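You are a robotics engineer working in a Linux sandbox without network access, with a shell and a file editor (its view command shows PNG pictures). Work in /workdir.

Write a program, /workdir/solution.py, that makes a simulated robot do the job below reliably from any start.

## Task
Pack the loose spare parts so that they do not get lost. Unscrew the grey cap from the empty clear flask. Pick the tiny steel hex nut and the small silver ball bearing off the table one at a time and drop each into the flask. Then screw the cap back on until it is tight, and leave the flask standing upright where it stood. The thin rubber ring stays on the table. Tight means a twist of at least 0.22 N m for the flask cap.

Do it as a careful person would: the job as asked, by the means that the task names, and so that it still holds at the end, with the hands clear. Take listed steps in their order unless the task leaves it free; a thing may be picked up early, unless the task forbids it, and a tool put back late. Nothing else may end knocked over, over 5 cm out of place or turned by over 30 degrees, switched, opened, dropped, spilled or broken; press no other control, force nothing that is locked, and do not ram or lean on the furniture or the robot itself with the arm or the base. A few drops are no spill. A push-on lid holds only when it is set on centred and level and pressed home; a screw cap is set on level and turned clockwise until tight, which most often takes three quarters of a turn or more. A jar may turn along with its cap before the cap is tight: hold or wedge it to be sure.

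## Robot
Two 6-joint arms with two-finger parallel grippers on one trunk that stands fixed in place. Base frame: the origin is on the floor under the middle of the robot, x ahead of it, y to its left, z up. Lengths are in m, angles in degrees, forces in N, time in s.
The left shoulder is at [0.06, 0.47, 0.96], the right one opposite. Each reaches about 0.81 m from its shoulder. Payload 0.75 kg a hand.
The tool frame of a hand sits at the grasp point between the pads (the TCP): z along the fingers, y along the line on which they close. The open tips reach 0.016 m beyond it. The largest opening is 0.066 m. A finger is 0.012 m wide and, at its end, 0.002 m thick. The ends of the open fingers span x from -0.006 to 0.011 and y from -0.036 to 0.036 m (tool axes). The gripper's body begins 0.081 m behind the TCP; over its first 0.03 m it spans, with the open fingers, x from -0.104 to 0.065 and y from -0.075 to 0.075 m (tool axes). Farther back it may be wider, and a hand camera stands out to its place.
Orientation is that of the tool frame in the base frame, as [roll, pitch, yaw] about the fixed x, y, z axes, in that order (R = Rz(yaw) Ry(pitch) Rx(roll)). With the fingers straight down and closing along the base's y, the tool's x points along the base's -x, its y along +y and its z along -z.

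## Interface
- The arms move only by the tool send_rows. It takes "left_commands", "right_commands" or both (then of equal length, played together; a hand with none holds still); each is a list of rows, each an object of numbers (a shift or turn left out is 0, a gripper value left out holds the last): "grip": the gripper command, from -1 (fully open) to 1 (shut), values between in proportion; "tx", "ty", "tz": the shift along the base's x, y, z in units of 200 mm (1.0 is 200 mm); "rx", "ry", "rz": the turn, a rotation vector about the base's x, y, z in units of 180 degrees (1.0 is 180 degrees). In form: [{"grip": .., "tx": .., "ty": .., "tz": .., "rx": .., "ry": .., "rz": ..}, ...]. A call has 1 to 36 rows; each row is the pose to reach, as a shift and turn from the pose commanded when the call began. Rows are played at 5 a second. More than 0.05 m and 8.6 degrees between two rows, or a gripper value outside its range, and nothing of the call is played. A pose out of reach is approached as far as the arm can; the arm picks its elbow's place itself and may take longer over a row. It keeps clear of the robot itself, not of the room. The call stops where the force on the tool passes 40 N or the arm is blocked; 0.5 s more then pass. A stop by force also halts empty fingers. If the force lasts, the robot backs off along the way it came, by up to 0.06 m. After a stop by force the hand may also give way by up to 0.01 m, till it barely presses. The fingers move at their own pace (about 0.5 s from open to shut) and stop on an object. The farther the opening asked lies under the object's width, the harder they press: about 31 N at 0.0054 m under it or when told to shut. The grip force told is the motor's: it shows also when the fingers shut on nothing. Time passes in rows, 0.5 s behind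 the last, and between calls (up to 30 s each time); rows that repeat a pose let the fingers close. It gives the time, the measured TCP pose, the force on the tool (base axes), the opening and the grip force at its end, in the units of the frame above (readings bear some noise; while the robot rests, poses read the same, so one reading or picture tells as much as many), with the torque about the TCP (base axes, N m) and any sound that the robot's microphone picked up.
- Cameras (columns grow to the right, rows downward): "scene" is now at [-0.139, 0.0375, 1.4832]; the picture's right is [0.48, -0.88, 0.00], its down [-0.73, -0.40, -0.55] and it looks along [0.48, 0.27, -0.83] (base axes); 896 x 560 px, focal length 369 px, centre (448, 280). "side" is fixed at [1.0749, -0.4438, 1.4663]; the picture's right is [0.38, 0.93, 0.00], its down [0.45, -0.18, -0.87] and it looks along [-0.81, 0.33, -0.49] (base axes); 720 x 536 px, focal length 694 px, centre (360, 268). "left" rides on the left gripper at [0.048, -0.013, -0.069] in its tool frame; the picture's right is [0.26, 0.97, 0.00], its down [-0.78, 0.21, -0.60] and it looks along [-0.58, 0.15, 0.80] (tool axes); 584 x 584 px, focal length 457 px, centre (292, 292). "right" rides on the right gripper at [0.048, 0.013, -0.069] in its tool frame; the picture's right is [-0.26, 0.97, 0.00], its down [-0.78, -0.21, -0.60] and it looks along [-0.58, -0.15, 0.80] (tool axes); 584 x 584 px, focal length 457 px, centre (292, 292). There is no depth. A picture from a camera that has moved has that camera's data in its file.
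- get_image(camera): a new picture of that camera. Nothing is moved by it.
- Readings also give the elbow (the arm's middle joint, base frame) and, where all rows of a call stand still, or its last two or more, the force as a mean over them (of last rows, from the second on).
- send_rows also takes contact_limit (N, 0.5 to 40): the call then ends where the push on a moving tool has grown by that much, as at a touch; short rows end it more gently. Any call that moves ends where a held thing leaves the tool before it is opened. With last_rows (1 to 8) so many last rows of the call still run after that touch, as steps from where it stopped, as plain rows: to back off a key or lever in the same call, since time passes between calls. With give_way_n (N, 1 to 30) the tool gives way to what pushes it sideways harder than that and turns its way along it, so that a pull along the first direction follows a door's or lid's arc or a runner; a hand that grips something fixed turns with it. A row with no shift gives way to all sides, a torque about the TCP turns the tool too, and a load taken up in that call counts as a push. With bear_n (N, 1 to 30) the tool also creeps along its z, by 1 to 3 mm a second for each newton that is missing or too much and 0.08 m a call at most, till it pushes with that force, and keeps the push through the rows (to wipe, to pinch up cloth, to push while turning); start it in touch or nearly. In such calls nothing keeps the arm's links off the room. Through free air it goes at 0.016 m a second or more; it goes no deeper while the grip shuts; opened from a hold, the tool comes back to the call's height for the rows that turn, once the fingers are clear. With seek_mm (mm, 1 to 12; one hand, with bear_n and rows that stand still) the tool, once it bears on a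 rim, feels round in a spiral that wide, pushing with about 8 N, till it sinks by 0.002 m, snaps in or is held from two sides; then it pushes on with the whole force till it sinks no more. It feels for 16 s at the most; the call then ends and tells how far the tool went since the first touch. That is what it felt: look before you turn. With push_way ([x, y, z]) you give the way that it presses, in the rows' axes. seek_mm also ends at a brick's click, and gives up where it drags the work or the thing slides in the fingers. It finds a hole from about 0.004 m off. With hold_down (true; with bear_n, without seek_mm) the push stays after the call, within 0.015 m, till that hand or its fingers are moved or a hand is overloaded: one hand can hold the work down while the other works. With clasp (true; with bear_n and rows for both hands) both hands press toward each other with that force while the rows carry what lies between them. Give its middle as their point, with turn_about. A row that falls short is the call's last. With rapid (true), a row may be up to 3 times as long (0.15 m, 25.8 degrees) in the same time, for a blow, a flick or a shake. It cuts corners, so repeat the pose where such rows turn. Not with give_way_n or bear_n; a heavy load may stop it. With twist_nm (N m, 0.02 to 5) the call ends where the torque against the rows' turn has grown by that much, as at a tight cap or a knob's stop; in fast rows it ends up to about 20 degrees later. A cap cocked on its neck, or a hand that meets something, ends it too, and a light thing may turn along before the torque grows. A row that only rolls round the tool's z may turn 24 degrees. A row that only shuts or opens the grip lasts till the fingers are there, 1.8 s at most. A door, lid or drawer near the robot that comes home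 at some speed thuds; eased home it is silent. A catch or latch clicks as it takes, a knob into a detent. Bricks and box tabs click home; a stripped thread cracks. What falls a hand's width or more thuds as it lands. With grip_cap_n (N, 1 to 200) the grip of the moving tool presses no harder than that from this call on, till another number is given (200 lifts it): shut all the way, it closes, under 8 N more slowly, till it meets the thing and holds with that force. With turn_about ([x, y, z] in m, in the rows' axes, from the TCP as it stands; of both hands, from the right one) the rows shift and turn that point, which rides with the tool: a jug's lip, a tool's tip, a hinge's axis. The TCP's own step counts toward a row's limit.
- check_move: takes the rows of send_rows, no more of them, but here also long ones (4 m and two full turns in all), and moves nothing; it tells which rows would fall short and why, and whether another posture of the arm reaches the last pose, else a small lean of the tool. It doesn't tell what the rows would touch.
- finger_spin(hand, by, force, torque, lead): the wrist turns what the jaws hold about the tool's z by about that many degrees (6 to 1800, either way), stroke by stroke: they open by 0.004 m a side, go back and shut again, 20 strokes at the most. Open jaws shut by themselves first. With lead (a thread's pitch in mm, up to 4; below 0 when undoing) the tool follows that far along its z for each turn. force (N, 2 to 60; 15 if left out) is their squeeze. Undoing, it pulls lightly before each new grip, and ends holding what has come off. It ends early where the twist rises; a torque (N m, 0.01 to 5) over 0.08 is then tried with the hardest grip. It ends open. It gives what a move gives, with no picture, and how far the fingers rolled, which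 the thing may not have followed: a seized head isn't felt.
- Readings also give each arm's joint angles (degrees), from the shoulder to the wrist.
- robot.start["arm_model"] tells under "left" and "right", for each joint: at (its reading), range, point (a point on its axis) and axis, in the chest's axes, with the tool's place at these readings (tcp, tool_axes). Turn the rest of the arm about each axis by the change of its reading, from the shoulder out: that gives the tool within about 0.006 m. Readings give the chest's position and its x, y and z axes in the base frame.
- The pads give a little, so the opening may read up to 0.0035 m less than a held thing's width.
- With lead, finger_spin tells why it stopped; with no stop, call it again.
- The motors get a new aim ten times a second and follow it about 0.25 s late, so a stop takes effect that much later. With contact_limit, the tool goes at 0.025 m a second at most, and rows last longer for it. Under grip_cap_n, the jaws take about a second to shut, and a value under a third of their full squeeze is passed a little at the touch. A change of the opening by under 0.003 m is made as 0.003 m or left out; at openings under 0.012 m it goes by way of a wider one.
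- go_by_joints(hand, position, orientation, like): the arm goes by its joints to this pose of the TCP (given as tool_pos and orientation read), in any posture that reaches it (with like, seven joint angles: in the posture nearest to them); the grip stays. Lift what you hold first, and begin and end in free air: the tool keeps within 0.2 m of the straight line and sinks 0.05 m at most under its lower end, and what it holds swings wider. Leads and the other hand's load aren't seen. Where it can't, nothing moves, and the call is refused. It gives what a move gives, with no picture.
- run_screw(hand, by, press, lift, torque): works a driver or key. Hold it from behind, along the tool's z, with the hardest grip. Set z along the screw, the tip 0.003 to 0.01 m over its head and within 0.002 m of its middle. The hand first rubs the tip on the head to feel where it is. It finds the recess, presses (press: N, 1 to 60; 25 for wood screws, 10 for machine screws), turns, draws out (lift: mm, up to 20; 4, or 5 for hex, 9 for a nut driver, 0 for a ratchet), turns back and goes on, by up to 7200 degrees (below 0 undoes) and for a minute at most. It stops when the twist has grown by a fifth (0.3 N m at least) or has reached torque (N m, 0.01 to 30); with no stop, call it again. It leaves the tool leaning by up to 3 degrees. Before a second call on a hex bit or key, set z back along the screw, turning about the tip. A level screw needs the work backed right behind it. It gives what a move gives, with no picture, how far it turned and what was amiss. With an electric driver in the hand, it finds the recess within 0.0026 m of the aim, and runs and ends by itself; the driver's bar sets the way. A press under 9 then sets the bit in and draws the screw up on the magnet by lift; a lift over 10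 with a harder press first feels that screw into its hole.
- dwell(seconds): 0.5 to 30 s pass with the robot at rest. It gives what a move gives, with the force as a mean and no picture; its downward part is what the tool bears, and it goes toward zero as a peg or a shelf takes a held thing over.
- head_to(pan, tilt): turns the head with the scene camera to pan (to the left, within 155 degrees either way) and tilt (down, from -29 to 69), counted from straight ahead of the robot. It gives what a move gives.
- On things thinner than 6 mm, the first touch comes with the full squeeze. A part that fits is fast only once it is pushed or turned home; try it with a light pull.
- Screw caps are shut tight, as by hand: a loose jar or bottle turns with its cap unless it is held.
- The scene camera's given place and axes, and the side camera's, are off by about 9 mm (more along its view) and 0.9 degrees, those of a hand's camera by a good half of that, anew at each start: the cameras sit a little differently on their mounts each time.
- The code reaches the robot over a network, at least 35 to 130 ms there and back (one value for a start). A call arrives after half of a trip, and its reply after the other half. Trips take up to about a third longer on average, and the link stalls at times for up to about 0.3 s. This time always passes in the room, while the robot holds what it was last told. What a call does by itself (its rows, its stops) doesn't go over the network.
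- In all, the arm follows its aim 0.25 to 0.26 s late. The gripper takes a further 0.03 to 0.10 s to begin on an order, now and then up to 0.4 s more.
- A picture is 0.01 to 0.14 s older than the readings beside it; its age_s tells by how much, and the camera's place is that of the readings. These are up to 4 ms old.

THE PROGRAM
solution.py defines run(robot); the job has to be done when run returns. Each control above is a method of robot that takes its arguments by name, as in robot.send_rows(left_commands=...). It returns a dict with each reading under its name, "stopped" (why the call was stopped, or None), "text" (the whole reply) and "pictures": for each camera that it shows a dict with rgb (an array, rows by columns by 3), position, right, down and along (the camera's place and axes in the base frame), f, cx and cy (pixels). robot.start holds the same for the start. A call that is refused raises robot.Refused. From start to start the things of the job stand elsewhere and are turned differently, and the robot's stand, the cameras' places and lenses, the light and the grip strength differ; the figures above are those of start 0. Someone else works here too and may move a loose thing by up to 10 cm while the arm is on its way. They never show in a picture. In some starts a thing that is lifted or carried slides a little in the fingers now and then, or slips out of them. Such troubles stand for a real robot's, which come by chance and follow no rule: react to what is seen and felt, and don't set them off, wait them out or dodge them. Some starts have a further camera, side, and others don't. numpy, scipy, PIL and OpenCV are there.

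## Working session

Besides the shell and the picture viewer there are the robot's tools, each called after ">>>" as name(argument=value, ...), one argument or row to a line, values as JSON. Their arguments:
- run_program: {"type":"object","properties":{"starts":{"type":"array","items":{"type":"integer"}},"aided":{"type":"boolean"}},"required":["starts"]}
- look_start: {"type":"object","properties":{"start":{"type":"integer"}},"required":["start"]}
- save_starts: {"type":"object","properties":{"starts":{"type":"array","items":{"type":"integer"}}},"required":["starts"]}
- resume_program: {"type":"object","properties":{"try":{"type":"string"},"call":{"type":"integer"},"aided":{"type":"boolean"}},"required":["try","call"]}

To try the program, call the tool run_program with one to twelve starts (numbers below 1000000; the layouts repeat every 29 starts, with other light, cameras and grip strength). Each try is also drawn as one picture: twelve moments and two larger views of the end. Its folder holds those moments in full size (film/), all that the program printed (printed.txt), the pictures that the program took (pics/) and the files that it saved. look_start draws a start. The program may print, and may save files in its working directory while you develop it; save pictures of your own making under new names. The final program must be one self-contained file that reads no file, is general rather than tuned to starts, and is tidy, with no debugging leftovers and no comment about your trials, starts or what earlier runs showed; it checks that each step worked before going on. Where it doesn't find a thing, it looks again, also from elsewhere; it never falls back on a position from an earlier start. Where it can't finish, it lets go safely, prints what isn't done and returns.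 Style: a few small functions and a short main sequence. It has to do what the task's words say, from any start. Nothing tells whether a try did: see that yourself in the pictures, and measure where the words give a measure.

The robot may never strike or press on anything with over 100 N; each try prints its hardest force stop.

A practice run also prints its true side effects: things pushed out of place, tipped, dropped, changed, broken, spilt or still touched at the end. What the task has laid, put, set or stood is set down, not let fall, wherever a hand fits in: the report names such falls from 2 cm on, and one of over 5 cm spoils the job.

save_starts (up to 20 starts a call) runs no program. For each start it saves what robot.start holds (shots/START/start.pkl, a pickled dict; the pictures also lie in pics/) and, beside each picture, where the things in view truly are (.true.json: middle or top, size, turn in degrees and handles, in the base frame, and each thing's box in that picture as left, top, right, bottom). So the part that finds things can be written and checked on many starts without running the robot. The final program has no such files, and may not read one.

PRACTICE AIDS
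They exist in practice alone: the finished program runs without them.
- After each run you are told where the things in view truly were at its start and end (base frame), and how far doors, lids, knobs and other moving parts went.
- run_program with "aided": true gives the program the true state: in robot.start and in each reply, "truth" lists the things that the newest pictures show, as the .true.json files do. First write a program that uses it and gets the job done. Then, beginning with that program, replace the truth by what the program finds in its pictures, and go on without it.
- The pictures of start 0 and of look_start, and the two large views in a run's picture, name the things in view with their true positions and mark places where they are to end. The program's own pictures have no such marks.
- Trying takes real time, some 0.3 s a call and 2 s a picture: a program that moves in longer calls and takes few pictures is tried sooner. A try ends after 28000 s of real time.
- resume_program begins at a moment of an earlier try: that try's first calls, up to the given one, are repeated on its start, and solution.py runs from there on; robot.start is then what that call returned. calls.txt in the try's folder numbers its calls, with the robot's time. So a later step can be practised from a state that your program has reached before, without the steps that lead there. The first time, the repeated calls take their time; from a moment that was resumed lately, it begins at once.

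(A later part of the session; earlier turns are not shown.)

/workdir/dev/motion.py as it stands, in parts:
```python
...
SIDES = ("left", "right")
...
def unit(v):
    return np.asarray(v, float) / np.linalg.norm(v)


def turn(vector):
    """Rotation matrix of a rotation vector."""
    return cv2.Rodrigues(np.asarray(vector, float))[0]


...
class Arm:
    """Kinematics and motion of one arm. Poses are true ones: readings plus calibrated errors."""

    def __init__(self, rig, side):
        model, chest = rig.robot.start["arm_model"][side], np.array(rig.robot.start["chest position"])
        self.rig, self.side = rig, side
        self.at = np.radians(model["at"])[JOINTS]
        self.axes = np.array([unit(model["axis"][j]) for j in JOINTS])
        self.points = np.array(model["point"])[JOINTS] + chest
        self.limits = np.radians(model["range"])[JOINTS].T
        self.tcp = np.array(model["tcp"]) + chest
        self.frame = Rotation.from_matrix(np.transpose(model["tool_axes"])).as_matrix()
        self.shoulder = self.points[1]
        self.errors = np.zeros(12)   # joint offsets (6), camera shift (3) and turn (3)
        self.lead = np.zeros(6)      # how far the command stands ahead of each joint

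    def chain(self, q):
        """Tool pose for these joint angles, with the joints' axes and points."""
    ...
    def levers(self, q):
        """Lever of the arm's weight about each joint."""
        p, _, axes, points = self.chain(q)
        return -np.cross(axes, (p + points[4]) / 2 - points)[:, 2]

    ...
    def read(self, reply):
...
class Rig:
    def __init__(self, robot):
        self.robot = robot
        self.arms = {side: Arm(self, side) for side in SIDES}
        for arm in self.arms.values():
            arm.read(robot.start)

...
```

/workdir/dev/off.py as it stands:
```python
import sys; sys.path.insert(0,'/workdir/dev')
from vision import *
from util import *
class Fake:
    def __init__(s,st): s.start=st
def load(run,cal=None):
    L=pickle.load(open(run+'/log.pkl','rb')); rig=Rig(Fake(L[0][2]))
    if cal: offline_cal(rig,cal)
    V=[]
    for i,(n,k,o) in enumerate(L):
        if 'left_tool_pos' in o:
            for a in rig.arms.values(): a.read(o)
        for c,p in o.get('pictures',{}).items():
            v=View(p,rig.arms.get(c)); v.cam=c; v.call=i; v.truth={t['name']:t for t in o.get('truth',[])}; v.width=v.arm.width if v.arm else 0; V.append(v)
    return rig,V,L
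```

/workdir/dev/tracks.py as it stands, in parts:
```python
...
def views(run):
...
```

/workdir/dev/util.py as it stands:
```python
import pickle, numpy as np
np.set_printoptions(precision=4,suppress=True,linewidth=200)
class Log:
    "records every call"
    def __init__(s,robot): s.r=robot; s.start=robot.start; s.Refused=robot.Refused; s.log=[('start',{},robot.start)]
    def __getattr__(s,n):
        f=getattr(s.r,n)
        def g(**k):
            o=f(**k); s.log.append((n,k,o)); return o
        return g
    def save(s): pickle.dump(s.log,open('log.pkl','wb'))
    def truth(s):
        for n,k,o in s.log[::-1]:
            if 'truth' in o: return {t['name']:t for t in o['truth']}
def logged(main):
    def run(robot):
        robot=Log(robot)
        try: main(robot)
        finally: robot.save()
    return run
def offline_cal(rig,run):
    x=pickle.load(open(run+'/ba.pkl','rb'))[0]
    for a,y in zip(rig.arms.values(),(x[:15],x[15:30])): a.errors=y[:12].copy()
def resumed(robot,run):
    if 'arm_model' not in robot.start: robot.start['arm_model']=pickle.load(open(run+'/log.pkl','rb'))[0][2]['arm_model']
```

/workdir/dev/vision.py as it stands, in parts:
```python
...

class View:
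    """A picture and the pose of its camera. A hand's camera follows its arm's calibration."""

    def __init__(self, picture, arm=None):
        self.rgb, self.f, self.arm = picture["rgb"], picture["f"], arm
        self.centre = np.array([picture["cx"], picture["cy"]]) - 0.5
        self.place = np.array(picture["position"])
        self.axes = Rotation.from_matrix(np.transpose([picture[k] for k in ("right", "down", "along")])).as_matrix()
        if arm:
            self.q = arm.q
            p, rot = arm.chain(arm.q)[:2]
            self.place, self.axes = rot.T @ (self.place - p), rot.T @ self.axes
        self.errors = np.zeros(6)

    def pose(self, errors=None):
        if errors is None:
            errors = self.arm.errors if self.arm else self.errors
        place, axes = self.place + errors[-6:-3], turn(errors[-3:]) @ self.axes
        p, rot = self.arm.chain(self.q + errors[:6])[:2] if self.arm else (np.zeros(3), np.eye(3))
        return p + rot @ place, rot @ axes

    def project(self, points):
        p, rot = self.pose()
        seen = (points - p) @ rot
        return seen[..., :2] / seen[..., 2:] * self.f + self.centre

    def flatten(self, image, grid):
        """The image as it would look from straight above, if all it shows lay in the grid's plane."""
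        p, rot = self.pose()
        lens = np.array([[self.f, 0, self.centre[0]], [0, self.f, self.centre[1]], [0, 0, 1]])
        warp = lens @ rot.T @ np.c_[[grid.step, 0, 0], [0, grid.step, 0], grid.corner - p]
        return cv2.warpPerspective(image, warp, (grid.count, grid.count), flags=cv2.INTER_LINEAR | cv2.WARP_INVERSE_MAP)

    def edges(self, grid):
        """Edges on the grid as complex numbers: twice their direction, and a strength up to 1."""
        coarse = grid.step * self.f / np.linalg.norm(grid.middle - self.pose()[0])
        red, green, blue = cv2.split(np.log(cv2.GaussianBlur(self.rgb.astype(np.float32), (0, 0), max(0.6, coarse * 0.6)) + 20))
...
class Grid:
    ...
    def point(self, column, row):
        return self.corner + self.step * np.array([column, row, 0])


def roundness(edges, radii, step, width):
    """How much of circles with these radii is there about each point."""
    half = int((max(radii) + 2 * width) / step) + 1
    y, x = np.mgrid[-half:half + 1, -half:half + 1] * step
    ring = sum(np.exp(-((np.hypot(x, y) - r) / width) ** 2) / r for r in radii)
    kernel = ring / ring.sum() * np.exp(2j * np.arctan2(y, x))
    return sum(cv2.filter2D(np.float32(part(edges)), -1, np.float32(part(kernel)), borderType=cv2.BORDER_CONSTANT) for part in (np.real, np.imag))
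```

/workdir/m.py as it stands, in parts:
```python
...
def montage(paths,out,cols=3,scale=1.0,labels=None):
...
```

View /workdir/v/a.png

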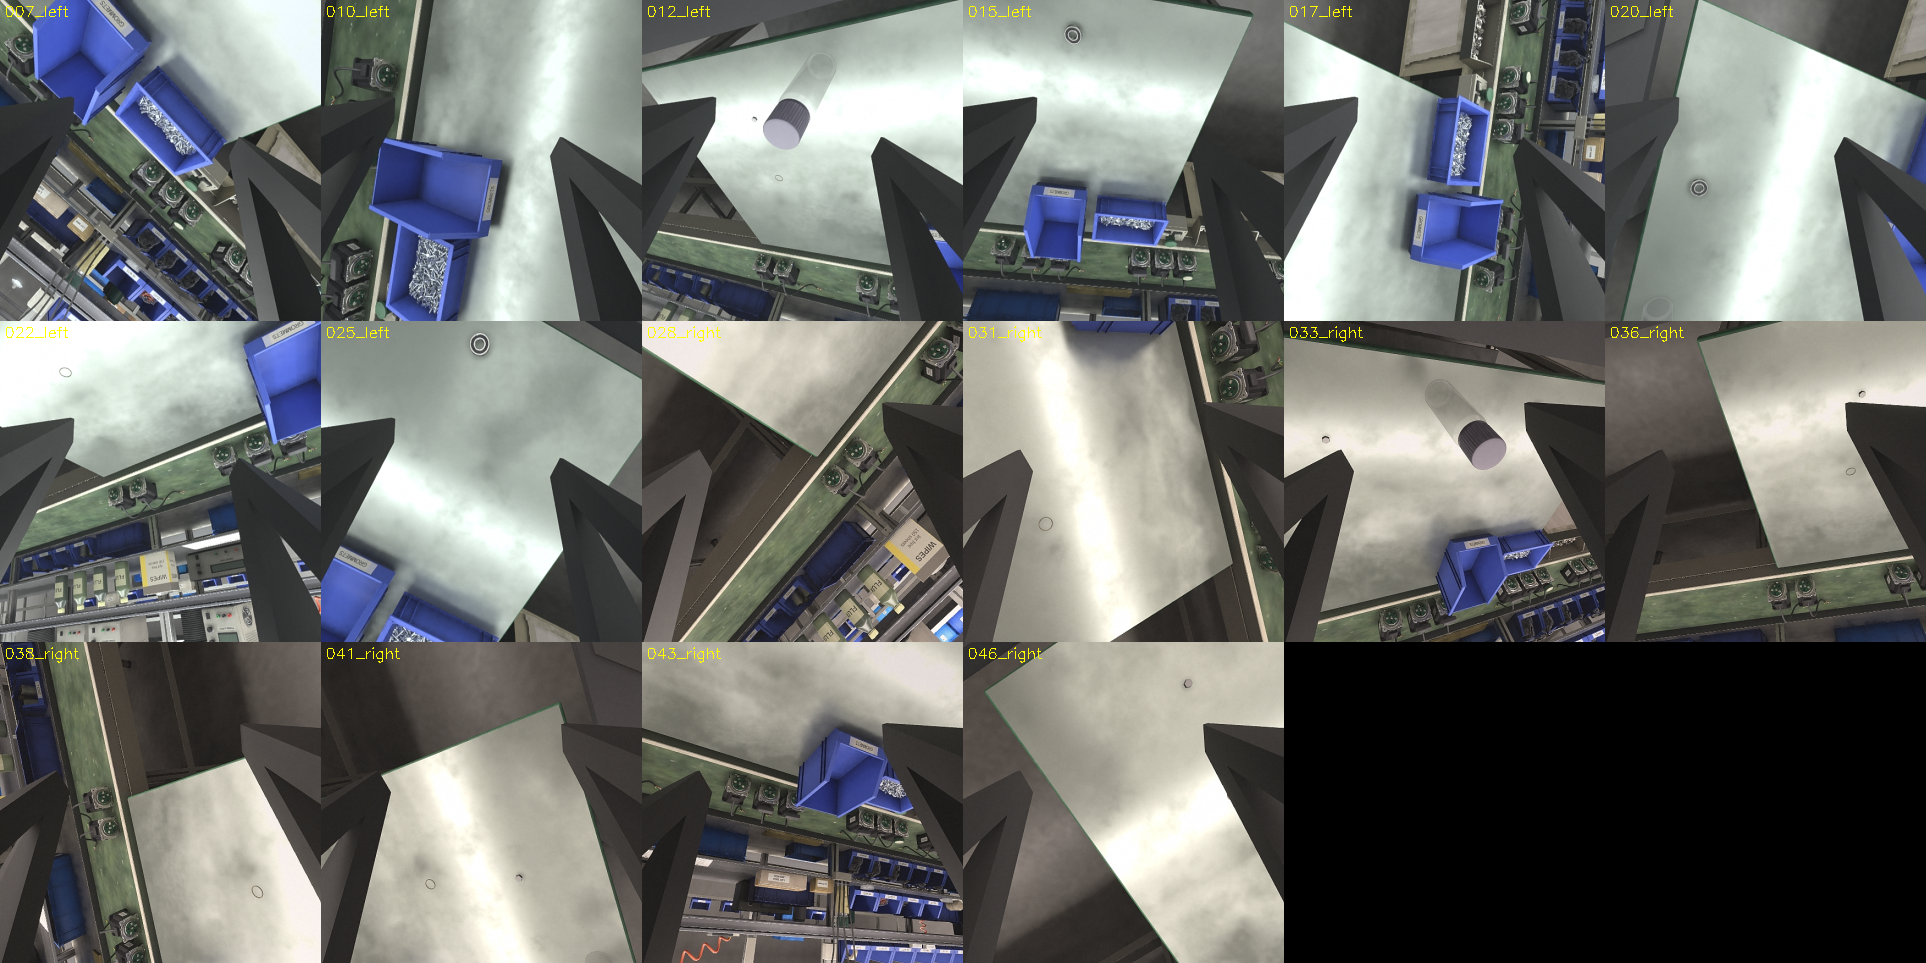

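View /workdir/v/b.png

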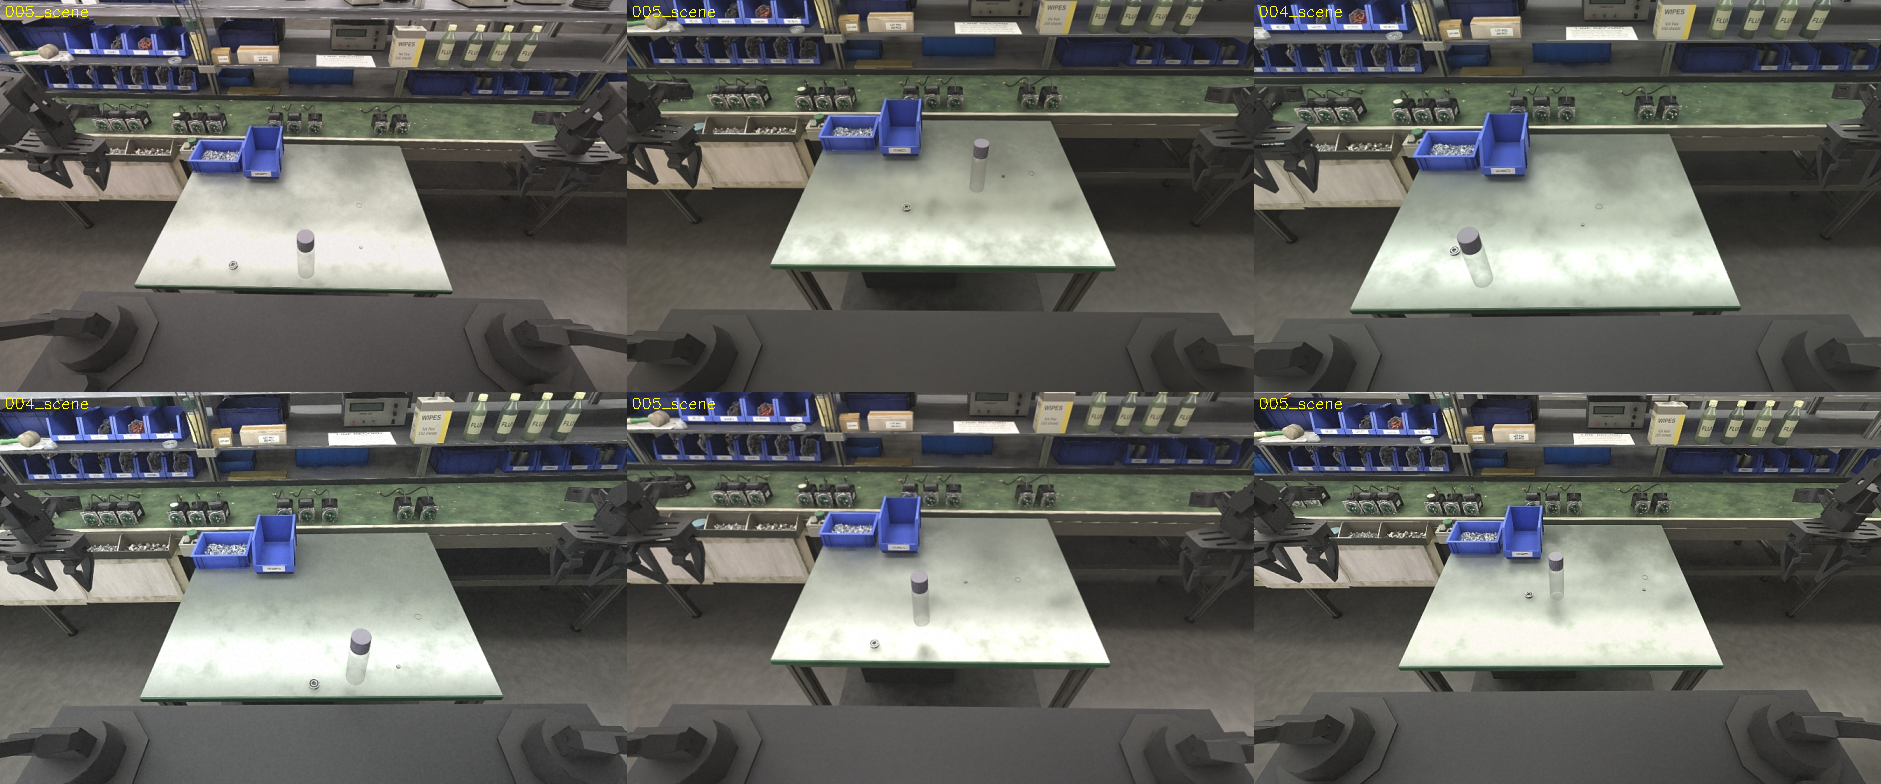

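```bash
cd /workdir; python3 - <<'EOF'
s=open('dev/motion.py').read()
s=s.replace('''    def __init__(self, rig, side):
        model''','''    def __init__(self, rig, side, errors):
        model''').replace('''        self.errors = np.zeros(12)   # joint offsets (6), camera shift (3) and turn (3)
''','''        self.errors = errors         # joint offsets (6), camera shift (3) and turn (3)
''').replace('''        self.arms = {side: Arm(self, side) for side in SIDES}
''','''        self.errors = np.zeros(30)   # of the left arm (12), the right arm (12) and the scene camera (6)
        self.arms = {side: Arm(self, side, self.errors[12 * i:12 * i + 12]) for i, side in enumerate(SIDES)}
''')
open('dev/motion.py','w').write(s)
s=open('dev/util.py').read()
s=s.replace('a.errors=y[:12].copy()','a.errors[:]=y[:12]')
open('dev/util.py','w').write(s)
s=open('dev/vision.py').read()
a=s.index('class View'); b=s.index('    def flatten')
s=s[:a]+'''class View:
    """A picture and the pose of its camera, which follows the calibration."""

    def __init__(self, picture, errors, arm=None):
        self.rgb, self.f, self.errors, self.arm = picture["rgb"], picture["f"], errors, arm
        self.grey = cv2.cvtColor(self.rgb, cv2.COLOR_RGB2GRAY)
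        self.centre = np.array([picture["cx"], picture["cy"]]) - 0.5
        self.place = np.array(picture["position"])
        self.axes = Rotation.from_matrix(np.transpose([picture[k] for k in ("right", "down", "along")])).as_matrix()
        if arm:
            self.q = arm.q
            p, rot = arm.chain(arm.q)[:2]
            self.place, self.axes = rot.T @ (self.place - p), rot.T @ self.axes

    def mount(self):
        """The camera's pose on what carries it."""
        return self.place + self.errors[-6:-3], turn(self.errors[-3:]) @ self.axes

    def pose(self):
        place, axes = self.mount()
        p, rot = self.arm.pose(self.q) if self.arm else (np.zeros(3), np.eye(3))
        return p + rot @ place, rot @ axes

    def project(self, points, camera=None):
        p, rot = camera or self.pose()
        seen = (points - p) @ rot
        return seen[..., :2] / seen[..., 2:] * self.f + self.centre

'''+s[b:]
open('dev/vision.py','w').write(s)
s=open('dev/off.py').read()
s=s.replace("View(p,rig.arms.get(c))","View(p,rig.arms[c].errors if c in SIDES else rig.errors[24:],rig.arms.get(c))")
open('dev/off.py','w').write(s)
EOF
cat > dev/cal.py <<'EOF'
from vision import *

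TIPS = np.array([[0.0086, -0.033, 0.016], [0.0086, 0.033, 0.016]])   # leading corners of the open fingers


def fingertips(view, brightest):
    """Pixels of the fingers' leading corners in a picture where only the fingers are dark."""
    corners = []
    for tip in TIPS:
        guess, beyond = view.project(np.array([tip, tip + [0.001, -0.01 * tip[1], 0.001]]), view.mount())
        left, top = np.int32(guess) - 70
        patch = cv2.resize(np.float32(brightest[top:top + 140, left:left + 140]), None, fx=4, fy=4)
        dark = np.argwhere(patch < np.percentile(patch, [3, 70]).mean())[:, ::-1] / 4 - 0.375 + [left, top]
        along = dark @ unit(beyond - guess)
        corners.append(dark[along > along.max() - 1].mean(axis=0))
    return np.array(corners)


def features(view, mask):
    """Rays to the picture's distinct spots, in the camera's axes, and their descriptors."""
    points, codes = cv2.SIFT_create(1500, contrastThreshold=0.02).detectAndCompute(view.grey, mask)
    if len(points) < 2:
        return np.ones((2, 3)), np.zeros((2, 128), np.float32)
    rays = np.c_[(np.array([point.pt for point in points]) - 0.25 - view.centre) / view.f, np.ones(len(points))]
    return rays / np.linalg.norm(rays, axis=1, keepdims=True), np.sqrt(codes / codes.sum(1, keepdims=True))


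def skew(a, b, base):
    """Angle by which rays a and b, from two places that lie base apart, fail to meet."""
    return np.sum(np.cross(a, b) * base, axis=-1) / np.sqrt(np.sum(np.cross(a, base) ** 2 + np.cross(b, base) ** 2, axis=-1))


def matches(views, found, slack):
    """Spots seen in two pictures: the numbers of both views and the rays of both."""
    pairs = []
    for i, j in itertools.combinations(range(len(views)), 2):
        (p, rot), (p2, rot2) = views[i].pose(), views[j].pose()
        good = [m for m, n in cv2.BFMatcher().knnMatch(found[i][1], found[j][1], k=2) if m.distance < 0.75 * n.distance]
        a, b = found[i][0][[m.queryIdx for m in good]], found[j][0][[m.trainIdx for m in good]]
        likely = np.abs(skew(a @ rot.T, b @ rot2.T, p2 - p)) < slack
        a, b = a[likely], b[likely]
        if len(a) >= 12:
            fits = cv2.findEssentialMat(a[:, :2] / a[:, 2:], b[:, :2] / b[:, 2:], np.eye(3), cv2.RANSAC, 0.999, 0.002)[1]
            if fits is not None and fits.sum() >= 10:
                keep = np.flatnonzero(fits)
                pairs += [(i, j, a[k], b[k]) for k in keep[::1 + len(keep) // 60]]
    return [np.array(column) for column in zip(*pairs)]


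def calibrate(rig, views):
    """Finds the joint offsets and camera mounts with which all pictures agree. Gives the share of spots that do."""
    masks, tips = {None: None}, []
    for arm in rig.arms.values():
        own = [view for view in views if view.arm is arm]
        brightest = np.max([view.grey for view in own], axis=0)
        masks[arm] = cv2.erode(np.uint8(brightest > 0.45 * np.median(brightest)), np.ones((13, 13)))
        tips.append((own[0], fingertips(own[0], brightest)))
    found = [features(view, masks[view.arm]) for view in views]
    spread = np.r_[np.tile([0.03, 0.008, 0.008, 0.05, 0.04, 0.04] + [0.004] * 3 + [0.008] * 3, 2), [0.01] * 3, [0.015] * 3]

    def misses(errors):
        rig.errors[:] = errors
        places, axes = map(np.array, zip(*[view.pose() for view in views]))
        rays = skew(np.einsum("nij,nj->ni", axes[i], a), np.einsum("nij,nj->ni", axes[j], b), places[j] - places[i])
        return rays * views[-1].f, np.ravel([view.project(TIPS, view.mount()) - seen for view, seen in tips])

    errors = np.zeros(30)
    for slack, scales in (0.12, (30, 30, 10, 10, 4, 4, 2)), (0.01, (2, 1, 1, 0.7, 0.7, 0.7)):
        i, j, a, b = matches(views, found, slack)
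        for scale in scales:
            rays, corners = misses(errors)
            weight = np.r_[1 / (1 + (rays / scale) ** 2) / scale, 2 / (1 + (corners / (4 * scale)) ** 2) / scale]
            miss = np.r_[rays, corners]
            jac = np.transpose([np.concatenate(misses(errors + nudge)) - miss for nudge in 1e-6 * np.eye(30)]) / 1e-6
            errors -= np.linalg.lstsq(np.r_[jac * weight[:, None], np.diag(1 / spread)], np.r_[miss * weight, errors / spread], rcond=None)[0]
        rays, corners = misses(errors)
        if DEBUG: print('  n',len(rays),'med %.2f in %.2f'%(np.median(abs(rays)),(abs(rays)<1).mean()),corners.round(1), np.bincount(np.r_[i,j][np.tile(abs(rays)<1,2)]), 'cross',((i>0)&(i<9)&(j>=9)&(abs(rays)<1)).sum())
    return np.mean(np.abs(rays) < 1)
DEBUG=True
EOF
cat > dev/t6.py <<'EOF'
from off import *
from cal import *
import time,glob
for run in sys.argv[1:]:
    rig,V,L=load(run); V=[v for v in V if v.call>0][:17]; t=time.time(); print(run); calibrate(rig,V); x=rig.errors; np.save(run+'/errors.npy',x)
    for y in x[:12],x[12:24]: print('   ',np.degrees(y[:6]).round(2),(y[6:9]*1e3).round(1),np.degrees(y[9:]).round(2))
    print('   ',(x[24:27]*1e3).round(1),np.degrees(x[27:]).round(2),'t %.1f'%(time.time()-t))
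EOF
python3 dev/t6.py runs/010_*
```

```text
runs/010_start13
  n 1088 med 0.70 in 0.58 [-0.   0.5  0.5  0.2  0.4 -0.4 -0.3  0. ] [114 144  43  43 145 143   0  79  23 141  31  64  89 109   0  90] cross 127
  n 727 med 0.30 in 0.82 [ 0.   0.1 -0.   0.   0.  -0.  -0.   0. ] [105 151  43  31 125 140   0  65  25 137  27  57  83  98   0 101] cross 113
    [-0.19 -0.08  0.84 -0.   -0.98 -3.17] [-0.5 -0.1  0.1] [ 0.39  0.36 -0.19]
    [-0.99 -0.04  0.36  3.12 -0.77 -1.37] [ 1.7 -1.3  7.4] [-0.09  0.08  0.01]
    [-7.9  8.1 11.5] [ 0.79 -0.12  0.21] t 4.7
runs/010_start19
  n 1046 med 0.54 in 0.63 [-0.2  0.3 -0.2 -0.1 -0.  -0.2 -0.2  0.1] [165 174  66  55 183 158   5  77   1  88   0  78  94  96   0  87   1] cross 121
  n 703 med 0.29 in 0.86 [-0.  0.  0. -0.  0. -0. -0. -0.] [156 178  71  44 160 158   0  50   0  75   0  74  90  81   0  73] cross 98
    [-0.1   0.06 -0.27  2.8  -1.39 -0.89] [-1.5  2.5 -2.5] [-0.51 -0.21 -0.3 ]
    [ 0.75  0.4  -0.19 -4.51  0.83 -2.61] [-5.2  5.2  6.4] [-0.08  0.01 -0.11]
    [ 1.3 -2.   1.1] [ 0.01 -0.18 -0.18] t 4.3
runs/010_start22
  n 591 med 0.56 in 0.63 [-0.2  0.3  0.3 -0.3  0.2 -0.3 -0.4  0.1] [ 75 126   0  34  78 123   0  70   0  62   0  64  26  17   0  71] cross 90
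  n 456 med 0.26 in 0.82 [-0.1  0.1  0.  -0.   0.  -0.1 -0.1  0. ] [ 60 151   0  32  70 136   0  66   0  59   0  70  23  11   0  70] cross 93
    [-0.27 -0.4   0.14  1.29  0.16  0.79] [-1.5  3.2 -0.4] [-0.09 -0.35 -0.56]
    [-1.42 -0.09 -0.75  2.8   3.33 -1.07] [ 1.9 -4.2  1.8] [0.3  0.03 0.16]
    [  3.4  -2.5 -10.5] [-0.53  0.53 -0.75] t 3.1
runs/010_start4
  n 904 med 0.69 in 0.57 [-0.1 -0.1  0.1 -0.2  0.2 -0.2  0.   0.1] [ 78 134   9  57 106 159   8  62  18  72   1  71 109 100   0  52] cross 73
  n 636 med 0.31 in 0.81 [-0.  0. -0. -0.  0. -0. -0.  0.] [ 78 139   9  43 103 152   0  53  20  93   0  68  90 121   0  55] cross 65
    [ 1.52 -0.01  0.12 -4.12  0.14 -0.25] [ 4.   0.3 -2.5] [-0.05 -0.2  -0.1 ]
    [ 0.67 -0.    0.39 -1.85 -0.14  2.98] [-4.7  3.3  5.2] [ 0.07 -0.31  0.22]
    [-5.2  1.2 -2.1] [-0.44  0.24  0.65] t 3.9
runs/010_start5
  n 1251 med 0.72 in 0.56 [-0.   0.6  0.3 -0.8  0.  -0.5 -0.   0.3] [161 199  79  65 160 187  15 104   0  69  21  83  79  80   0  94] cross 115
  n 878 med 0.31 in 0.83 [ 0.   0.1 -0.  -0.1 -0.  -0.  -0.   0.1] [168 213  90  55 162 191  16  99   0  82  19  91  85  74   0 107] cross 106
    [ 1.15 -0.28 -0.29 -3.7   1.03 -3.32] [-5.7  0.1  1.2] [-0.01  0.15 -0.89]
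    [ 1.39 -0.15  0.25 -3.13 -2.65 -1.55] [-0.6 -2.2  2. ] [0.63 0.22 0.41]
    [  4.6   3.3 -12.8] [0.04 0.02 0.73] t 4.5
runs/010_start9
  n 1104 med 0.62 in 0.61 [-52.9  92.8   0.2   0.    0.2  -0.4  -0.2   0.4] [157 198  20  48 135 191   5  89  27 126   3  76  79 108   0  74] cross 101
  n 750 med 0.28 in 0.83 [-54.8  92.5   0.    0.    0.1  -0.1  -0.    0. ] [151 201   0  53 124 173   0  67  16 127   0  92  82  92   0  68] cross 120
    [-1.02 -0.54  0.56  1.68  0.88 -1.92] [ 6.3 -0.9 -3.8] [ 0.13 -0.15  0.13]
    [ 0.61 -0.   -0.51 -0.71  0.27  0.7 ] [-1.8 -3.2  7.8] [-0.2   0.49  0.42]
    [-8.3  3.2 -7.8] [ 0.06 -0.28 -0.18] t 4.5
```

```bash
cd /workdir; cat > dev/t7.py <<'EOF'
from off import *
from cal import *
sys.path.insert(0,'/workdir'); from m import montage
ims=[]
for run in sys.argv[1:]:
    rig,V,L=load(run); V=[v for v in V if v.call>0][:17]
    for s in SIDES:
        own=[v for v in V if v.cam==s]; b=np.max([v.grey for v in own],axis=0); im=cv2.cvtColor(b,cv2.COLOR_GRAY2BGR)
        for t in fingertips(own[0],b): cv2.circle(im,tuple(t.astype(int)),4,(0,0,255),1)
        ims.append(im)
montage(ims,'v/a.png',6,.55)
EOF
python3 dev/t7.py runs/010_*
```

```text
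(no output)
```

View /workdir/v/a.png

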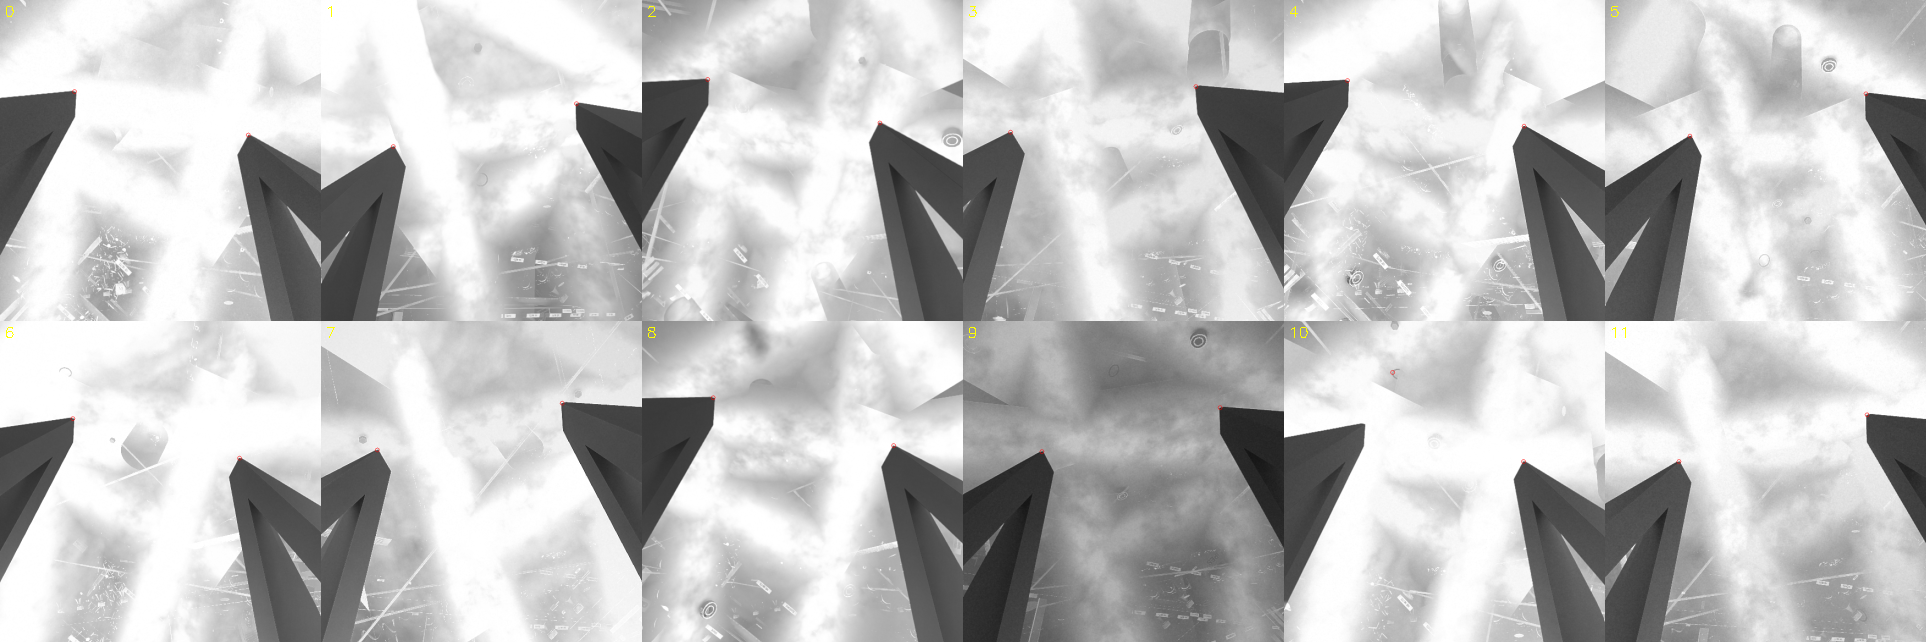

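```bash
cd /workdir; python3 - <<'EOF'
s=open('dev/cal.py').read()
s=s.replace('''        dark = np.argwhere(patch < np.percentile(patch, [3, 70]).mean())[:, ::-1] / 4 - 0.375 + [left, top]
''','''        dark = np.argwhere(largest(patch < np.percentile(patch, [3, 60]).mean()))[:, ::-1] / 4 - 0.375 + [left, top]
''').replace('''def fingertips(''','''def largest(mask):
    """The largest connected part of a mask."""
    labels = cv2.connectedComponents(np.uint8(mask))[1]
    return labels == 1 + np.argmax(np.bincount(labels.ravel(), minlength=2)[1:])


def fingertips(''')
open('dev/cal.py','w').write(s)
s=open('dev/t6.py').read().replace('[:17]','[:(45 if "004" in run else 17)]'); open('dev/t6.py','w').write(s)
EOF
python3 dev/t6.py runs/010_start9 runs/004_start0 | cut -c1-150
cat > dev/t8.py <<'EOF'
from off import *
from scipy.optimize import minimize
from scipy.ndimage import map_coordinates
ang=np.linspace(0,2*np.pi,120,endpoint=False); circ=np.c_[np.cos(ang),np.sin(ang),0*ang]
def prep(v):
    r,g,b=cv2.split(np.log(cv2.GaussianBlur(v.rgb.astype(np.float32),(0,0),1.2)+20)); v.ch=[(r+g+b)/3,4*((r+b)/2-g)]; v.cp=v.pose()
def ring(v,X,r):
    d=np.linalg.norm(X-v.cp[0])/457*1.5
    a=v.project(X+circ*(r+d),v.cp); b=v.project(X+circ*(r-d),v.cp)
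    s=sum((map_coordinates(c,a.T[::-1],order=1,mode='nearest')-map_coordinates(c,b.T[::-1],order=1,mode='nearest'))**2 for c in v.ch)
    return np.mean(np.sqrt(s)/(np.sqrt(s)+.15))
def fit(W,X,r,free=True):
    for v in W: prep(v)
    best=None; rng=np.random.default_rng(0)
    for k in range(40):
        x0=np.r_[X,r]*1e3+rng.normal(size=4)*[1.5,1.5,1.5,.4]
        o=minimize(lambda x:-np.mean([ring(v,x[:3]/1e3,x[3]/1e3) for v in W]),x0,method='Nelder-Mead',options=dict(initial_simplex=x0+np.r_[np.zeros((1,4)),np.eye(4)],xatol=.02,fatol=1e-4))
        if best is None or o.fun<best.fun: best=o
    return best.x,best.fun
if __name__=='__main__':
    E=np.load('runs/004_start0/errors.npy'); OFF=np.array([-.005,0,-.002])
    r8,V8,_=load('runs/008_start0'); r9,V9,_=load('runs/009_start0'); r8.errors[:]=E; r9.errors[:]=E
    for tag,V,calls,name,dz,r in[('cap',V9,(18,20),'flask cap',.018,.021),('cap',V8,(9,79),'flask cap',.018,.021),('collar out',V8,(12,14,16,18),'water flask',.0535,.022),('collar in',V8,(12,14,16,18),'water flask',.0535,.0195),('bearing',V8,(58,60,62,64),'small ball bearing',.004,.0118),('nut',V8,(12,14,36,39,41),'steel nut',.0025,.005)]:
        W=[v for v in V if v.call in calls]; X=np.array(W[0].truth[name]['centre'])+UP*dz; x,f=fit(W,X+OFF,r); print(tag,(x[:3]-X*1e3).round(1),x[2].round(1),'r %.2f'%x[3],'%.2f'%f)
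EOF
python3 dev/t8.py
```

```text
runs/010_start9
  n 1104 med 0.60 in 0.61 [-0.3 -0.1  0.4  0.2  0.2 -0.4 -0.3  0.4] [157 197  19  48 135 193   5  88  27 127   3  78  81 107   0  75] cross 102
  n 746 med 0.29 in 0.83 [-0.1 -0.   0.1  0.1  0.1 -0.1 -0.   0. ] [151 199   0  53 123 174   0  66  16 127   0  91  80  94   0  68] cross 117
    [-1.06 -0.56  0.55  1.72  0.89 -1.91] [ 6.7 -1.4 -4.4] [ 0.07 -0.14  0.16]
    [ 0.64  0.06 -0.63 -0.69  0.35  0.7 ] [-1.7 -3.2  7.8] [-0.18  0.45  0.43]
    [-8.6  3.6 -7.8] [ 0.06 -0.3  -0.17] t 4.4
runs/004_start0
  n 9695 med 0.33 in 0.76 [ 0.1  0.3 -0.4  0.8 -0.1 -0.2 -0.3 -0.4] [ 71 392 357 396 453 497 561 447 273 242 376 575  42 491 388 556 398  61  52 273 4
  n 8125 med 0.25 in 0.90 [ 0.1  0.2 -0.3  0.2 -0.  -0.  -0.  -0.1] [ 60 394 343 430 407 474 558 427 259 250 352 628  27 441 387 574 406  42  39 287 4
    [ 1.34  0.19  0.27 -3.06  0.18  2.28] [ 0.1 -3.3  3.1] [ 0.12 -0.89  0.4 ]
    [-1.22  0.42 -0.21  2.21  2.44  0.41] [ 4.9 -4.2  0.1] [ 0.13 -0.13 -0.11]
    [-1.   0.7 -7.7] [-0.83  1.21 -0.3 ] t 22.0
cap [-3.2 -0.7 -5. ] 831.0 r 21.77 -0.60
cap [-4.  -1.2 -4.9] 831.1 r 21.76 -0.60
collar out [-3.8 -0.  -5.7] 934.8 r 21.98 -0.64
collar in [-3.6 -0.  -5. ] 935.5 r 18.87 -0.59
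bearing [-3.9  0.2 -4.8] 803.2 r 11.63 -0.78
nut [-17.9   2.3   5.2] 809.7 r 2.04 -0.50
```

```bash
cd /workdir; python3 dev/t6.py runs/010_* >/dev/null; cat > dev/t9.py <<'EOF'
from t8 import *
for run in sys.argv[1:]:
    rig,V,L=load(run); V=[v for v in V if v.call>0][:17]; rig.errors[:]=np.load(run+'/errors.npy'); T={}
    for v in V: T.update(v.truth)
    print(run)
    for name,dz,r in[('flask cap',.018,.02177),('small ball bearing',.004,.01163),('o-ring',.0,.011)]:
        if name not in T: continue
        X=np.array(T[name]['centre'])+UP*dz
        for s in SIDES+('both',):
            W=[]
            for v in V:
                u=v.project(X)
                if v.arm and s in(v.cam,'both') and (u>25).all() and (u<560).all() and v.grey[int(u[1])-12:int(u[1])+12,int(u[0])-12:int(u[0])+12].mean()>70: prep(v); W.append(v)
            if len(W)<2: continue
            best=None; rng=np.random.default_rng(0)
            for k in range(25):
                x0=X*1e3+rng.normal(size=3)*4
                o=minimize(lambda x:-np.mean([ring(v,x/1e3,r) for v in W]),x0,method='Nelder-Mead',options=dict(initial_simplex=x0+np.r_[np.zeros((1,3)),2*np.eye(3)],xatol=.05,fatol=1e-4))
                if best is None or o.fun<best.fun: best=o
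            print('  ',name[-6:],s,len(W),(best.x-X*1e3).round(1),np.array([ring(v,best.x/1e3,r) for v in W]).round(2))
EOF
python3 dev/t9.py runs/010_*
```

```text
runs/010_start13
   sk cap both 2 [ 0.2  2.6 -2.5] [0.47 0.59]
   earing left 2 [ 2.1  0.6 -5.9] [0.73 0.66]
   earing both 3 [ 1.4  1.5 -4.7] [0.69 0.66 0.71]
   o-ring right 4 [-1.   2.5 -5. ] [0.34 0.5  0.39 0.43]
   o-ring both 5 [ 0.8  2.6 -6.5] [0.29 0.33 0.49 0.4  0.47]
runs/010_start19
   sk cap left 2 [ 1.5 -8.9 -2.5] [0.63 0.64]
   sk cap right 2 [ 0.  -8.3  2.8] [0.69 0.67]
   sk cap both 4 [-0.3 -7.7  1.4] [0.41 0.59 0.6  0.61]
   earing left 3 [ 2.7 -5.6 -2.7] [0.54 0.67 0.7 ]
   earing both 4 [ 3.2 -6.2 -4.1] [0.54 0.66 0.69 0.62]
   o-ring left 2 [-8.8 -5.1  0.9] [0.24 0.3 ]
   o-ring right 6 [-3.2 -8.6  2.4] [0.53 0.44 0.31 0.36 0.27 0.49]
   o-ring both 8 [-2.6 -8.4  1. ] [0.17 0.27 0.49 0.46 0.27 0.38 0.26 0.52]
runs/010_start22
   sk cap left 3 [-1.  -1.8  1.9] [0.66 0.64 0.62]
   sk cap right 3 [-4.1 -1.5  4.1] [0.38 0.77 0.67]
   sk cap both 6 [-1.7 -1.4  2.5] [0.65 0.63 0.61 0.29 0.75 0.71]
   earing left 3 [-5.8 -0.  -1.7] [0.61 0.71 0.66]
   earing right 3 [-7.4 -5.2  2.9] [0.5  0.57 0.67]
   earing both 6 [-4.8 -1.  -3.3] [0.61 0.7  0.66 0.49 0.59 0.64]
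   o-ring left 2 [ 6.1 -8.4 -6. ] [0.31 0.48]
   o-ring right 5 [-3.6 -2.3  0.9] [0.5  0.44 0.34 0.32 0.48]
   o-ring both 7 [-2.7 -2.3 -0. ] [0.31 0.37 0.49 0.43 0.34 0.32 0.48]
runs/010_start4
   sk cap both 2 [-2.2  0.1 -0.2] [0.6  0.65]
   earing left 3 [-2.1  0.9 -1.5] [0.77 0.73 0.8 ]
   earing both 3 [-2.1  0.9 -1.5] [0.77 0.73 0.8 ]
   o-ring left 2 [-1.8 -1.4 -4.1] [0.35 0.47]
   o-ring right 4 [-2.6  1.   0.4] [0.48 0.42 0.5  0.47]
   o-ring both 6 [-2.3  0.5 -2.3] [0.33 0.46 0.47 0.41 0.51 0.45]
runs/010_start5
   sk cap left 2 [-1.9  2.8  5.6] [0.6  0.62]
   sk cap right 4 [5.4 1.3 1.7] [0.62 0.68 0.71 0.67]
   sk cap both 6 [4.3 0.8 2.5] [0.57 0.55 0.58 0.67 0.72 0.67]
   earing left 3 [-2.4  0.5 -4.6] [0.57 0.68 0.64]
   earing right 2 [ 8.6  6.2 -6.9] [0.56 0.78]
   earing both 5 [ 0.4  2.3 -3.2] [0.52 0.66 0.62 0.58 0.64]
   o-ring left 2 [-1.9  1.5  3.7] [0.22 0.27]
   o-ring right 5 [ 7.2  1.8 -2.7] [0.44 0.48 0.31 0.35 0.42]
   o-ring both 7 [ 5.4  1.1 -0.7] [0.15 0.19 0.44 0.46 0.29 0.34 0.42]
runs/010_start9
   earing left 3 [-3.2  2.2  0.7] [0.65 0.72 0.77]
   earing both 4 [-2.7  2.  -0.6] [0.64 0.73 0.76 0.56]
   o-ring left 3 [ 5.5  0.4 -8.2] [0.44 0.31 0.44]
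   o-ring right 3 [ 3.1  6.7 -4.7] [0.4  0.49 0.44]
   o-ring both 6 [1.5 4.  2.1] [0.46 0.28 0.41 0.4  0.47 0.4 ]
```

```bash
cd /workdir; cat > dev/mkobs.py <<'EOF'
from t8 import *
for run in sys.argv[1:]:
    rig,V,L=load(run); V=[v for v in V if v.call>0][:17]; rig.errors[:]=np.load(run+'/errors.npy'); T={}; obs=[]
    for v in V: T.update(v.truth)
    for name,dz,radii in[('flask cap',.018,[.02177]),('small ball bearing',.004,[.0116,.0080]),('o-ring',.0,[.0112,.0092])]:
        if name not in T: continue
        X=np.array(T[name]['centre'])+UP*dz
        for k,v in enumerate(V):
            u=v.project(X)
            if v.arm and (u>25).all() and (u<560).all() and np.linalg.norm(X-v.pose()[0])<.62:
                g=Grid(X,.045,.0004); e,seen=v.edges(g); s=roundness(e,radii,g.step,.0006); r,c=np.unravel_index(s.argmax(),s.shape)
                if s.max()>.45 and np.linalg.norm(g.point(c,r)-X)<.02: obs.append((k,name,X,v.project(g.point(c,r))))
    pickle.dump(obs,open(run+'/obs.pkl','wb')); print(run,len(obs))
EOF
python3 dev/mkobs.py runs/010_*
cat > dev/metric.py <<'EOF'
from off import *
from scipy.optimize import least_squares
def metric(run,V,show=False):
    obs=pickle.load(open(run+'/obs.pkl','rb')); P=[V[k].pose() for k,*_ in obs]
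    f=lambda o:np.array([(V[k].project(X+o/1e3,p)-u)*np.linalg.norm(X-p[0])/V[k].f*1e3*np.dot(unit(X-p[0]),p[1][:,2]) for (k,n,X,u),p in zip(obs,P)])
    o=least_squares(lambda o:f(o).ravel(),np.zeros(3),loss='soft_l1').x; e=np.linalg.norm(f(o),axis=1)
    if show:
        for (k,n,X,u),r in zip(obs,f(o)): print('     ',k,n,r.round(1))
    return o,np.sqrt(np.mean(np.minimum(e,8)**2))
if __name__=='__main__':
  for run in sys.argv[1:]:
    rig,V,L=load(run); V=[v for v in V if v.call>0][:17]; rig.errors[:]=np.load(run+'/errors.npy'); print(run,metric(run,V))
EOF
python3 dev/metric.py runs/010_*
```

```text
runs/010_start13 8
runs/010_start19 12
runs/010_start22 15
runs/010_start4 10
runs/010_start5 15
runs/010_start9 8
runs/010_start13 (array([ 0.9407,  1.8264, -4.2437]), np.float64(1.2295533357943575))
runs/010_start19 (array([ 1.1174, -6.9242, -1.0345]), np.float64(2.5170950167754973))
runs/010_start22 (array([-2.1142, -1.1993,  2.647 ]), np.float64(2.4421966629498804))
runs/010_start4 (array([-2.3036,  0.3739, -1.2863]), np.float64(0.9651686571254293))
runs/010_start5 (array([3.462 , 1.2003, 2.6907]), np.float64(1.8604333180602997))
runs/010_start9 (array([-2.2827,  3.4326,  2.4925]), np.float64(2.4495285401628455))
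```

```bash
cd /workdir; cat > dev/cal2.py <<'EOF'
from off import *
from cal import fingertips,TIPS,skew
from metric import metric
import time,types
def features(view,mask,O):
    g=view.grey
    if O['pre']:
        l=np.log(np.float32(g)+O.get('eps',20)); l=l-cv2.GaussianBlur(l,(0,0),20); g=np.uint8(np.clip(128+l*O['pre'],0,255))
    points,codes=cv2.SIFT_create(O['n'],contrastThreshold=O['ct']).detectAndCompute(g,mask)
    rays=np.c_[(np.array([p.pt for p in points])-.25-view.centre)/view.f,np.ones(len(points))]
    return rays/np.linalg.norm(rays,axis=1,keepdims=True),np.sqrt(codes/codes.sum(1,keepdims=True)),np.array([p.size for p in points])
def matches(views,found,slack,O):
    pairs=[]
    for i,j in itertools.combinations(range(len(views)),2):
        (p,rot),(p2,rot2)=views[i].pose(),views[j].pose(); A,B=found[i][0],found[j][0]
        D=np.sqrt(np.maximum(2-2*found[i][1]@found[j][1].T,0))
        if O['guide'] and slack<.05:
            t=unit(p2-p); a,b=A@rot.T,B@rot2.T; n=np.cross(a,t); n/=np.linalg.norm(n,axis=1,keepdims=True)
            D=D+(np.abs(n@b.T)>O['guide']*slack)+((a@t)[:,None]<(b@t)[None])
        m=D.argmin(1); two=np.partition(D,1,axis=1)[:,:2]; k=np.flatnonzero((two[:,0]<O['ratio']*two[:,1])&(two[:,0]<O['dmax'])&(D.argmin(0)[m]==np.arange(len(m))))
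        k=k[np.abs(skew(A[k]@rot.T,B[m[k]]@rot2.T,p2-p))<slack]; a,b=A[k],B[m[k]]; size=np.hypot(found[i][2][k],found[j][2][m[k]])
        if len(a)>=O['min']:
            if slack>.05 or O['ransac']:
                fits=cv2.findEssentialMat(a[:,:2]/a[:,2:],b[:,:2]/b[:,2:],np.eye(3),cv2.RANSAC,.999,.002)[1]
                if fits is None or fits.sum()<O['min']: continue
                keep=np.flatnonzero(fits)
            else: keep=np.arange(len(a))
            pairs+=[(i,j,a[k],b[k],size[k]) for k in keep[::1+len(keep)//O['cap']]]
    return [np.array(c) for c in zip(*pairs)]
def calibrate(rig,views,O):
    masks,tips={None:None},[]; sag=np.zeros(6)
    for k,arm in enumerate(rig.arms.values()):
        own=[v for v in views if v.arm is arm]; brightest=np.max([v.grey for v in own],axis=0)
        masks[arm]=cv2.erode(np.uint8(brightest>.45*np.median(brightest)),np.ones((13,13))); tips.append((own[0],fingertips(own[0],brightest)))
        if O['sag']:
            lv={}
            def pose(q,arm=arm,k=k,lv=lv):
                if id(q) not in lv: lv[id(q)]=arm.levers(q)[[1,2,4]]
                b=arm.errors[:6].copy(); b[[1,2,4]]+=sag[3*k:3*k+3]*lv[id(q)]; return arm.chain(q+b)[:2]
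            arm.pose=pose
    found=[features(v,masks[v.arm],O) for v in views]
    spread=np.r_[np.tile([.02,O['s23'],O['s23'],.05,.04,.04]+[.004]*3+[.008]*3,2),[.01]*3,[.015]*3,[O['sag'] or 1e-5]*6]
    def misses(e):
        rig.errors[:]=e[:30]; sag[:]=e[30:]; P,R=map(np.array,zip(*[v.pose() for v in views]))
        return skew(np.einsum('nij,nj->ni',R[i],a),np.einsum('nij,nj->ni',R[j],b),P[j]-P[i])*457/(1+size*O['size']),np.ravel([v.project(TIPS,v.mount())-s for v,s in tips])
    e=np.zeros(36)
    for slack,scales in O['plan']:
        i,j,a,b,size=matches(views,found,slack,O)
        for sc in scales:
            rays,corners=misses(e); w=np.r_[1/(1+(rays/sc)**2)**O['pw']/sc,O['tw']/(1+(corners/(4*sc))**2)/sc]; miss=np.r_[rays,corners]
            jac=np.transpose([np.concatenate(misses(e+n))-miss for n in 1e-6*np.eye(36)])/1e-6; A=np.r_[jac*w[:,None],np.diag(1/spread)]
            e-=np.linalg.lstsq(A,np.r_[miss*w,e/spread],rcond=None)[0]
        rays,corners=misses(e)
    return e,len(rays),np.median(abs(rays)),np.sqrt(np.diag(np.linalg.inv(A.T@A)))
BASE=dict(pre=0,n=1500,ct=.02,guide=0,ratio=.75,dmax=.6,min=10,ransac=1,cap=60,sag=0,s23=.008,size=0,pw=1,tw=2,plan=[(.12,(30,30,10,10,4,4,2)),(.01,(2,1,1,.7,.7,.7))])
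if __name__=='__main__':
    import glob
    D=[]
    for run in sorted(glob.glob('runs/*/obs.pkl')):
        run=run[:-8]; rig,V,L=load(run); D.append((run,rig,[v for v in V if v.call>0][:17]))
    for arg in sys.argv[1:]:
        O={**BASE,**eval('dict(%s)'%arg)}; out=[]; t=time.time()
        for run,rig,V in D:
            for a in rig.arms.values(): a.__dict__.pop('pose',None)
            rig.errors[:]=0; e,n,med,sd=calibrate(rig,V,O); o,rms=metric(run,V); out.append((rms,n,med,np.degrees(sd[[0,1,2,13,14]]).mean()))
            if O.get('v'): print(run,o.round(1),np.degrees(e[[0,1,2,12,13,14]]).round(2),np.degrees(e[30:]).round(2))
        out=np.array(out); print(arg,'|',out[:,0].round(1),'mean',out.mean(0).round(2),'%.0fs'%((time.time()-t)/len(D)),flush=True)
EOF
export OMP_NUM_THREADS=1 OPENBLAS_NUM_THREADS=1
(python3 dev/cal2.py "" "sag=.01" "s23=.003" "cap=500" "pre=100" "pre=100,n=2500,ct=.01,size=.1" > /tmp/a &  python3 dev/cal2.py "guide=1,ratio=.8" "guide=1,ratio=.8,ransac=0,min=5" "size=.15" "pw=.5" "plan=[(.12,(30,30,10,10,4,4,2,2,1,1)),(.02,(3,2,2,1,1,1)),(.01,(1,1,.7,.7,.5,.5,.5))]" > /tmp/b; wait); cat /tmp/a /tmp/b
```

```text
 | [1.3 2.4 2.3 2.  2.1 2.3] mean [  2.06 621.33   0.27   0.13] 4s
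sag=.01 | [1.3 2.6 2.7 1.1 2.1 2.1] mean [  1.99 621.67   0.26   0.19] 4s
s23=.003 | [1.2 2.5 2.7 1.9 2.1 2.2] mean [  2.09 622.17   0.28   0.1 ] 4s
cap=500 | [1.4 2.4 2.3 2.6 2.1 2.3] mean [  2.16 830.17   0.24   0.13] 4s
pre=100 | [1.1 2.6 4.1 1.5 5.  2. ] mean [  2.7  591.83   0.28   0.14] 5s
pre=100,n=2500,ct=.01,size=.1 | [1.2 2.4 2.2 1.2 1.9 2.1] mean [  1.82 760.83   0.17   0.15] 6s
guide=1,ratio=.8 | [1.1 2.8 1.9 1.1 1.7 1.6] mean [   1.7  1815.83    0.43    0.05] 7s
guide=1,ratio=.8,ransac=0,min=5 | [1.3 2.8 1.9 1.  1.8 1.6] mean [   1.7  2652.83    0.76    0.04] 5s
size=.15 | [1.2 2.5 2.  0.8 1.8 2.1] mean [  1.73 625.83   0.15   0.18] 4s
pw=.5 | [1.5 2.5 1.8 1.3 1.8 2.2] mean [  1.84 628.17   0.3    0.11] 4s
plan=[(.12,(30,30,10,10,4,4,2,2,1,1)),(.02,(3,2,2,1,1,1)),(.01,(1,1,.7,.7,.5,.5,.5))] | [1.2 2.5 1.7 2.9 2.  2.3] mean [  2.09 621.     0.26   0.11] 5s
```

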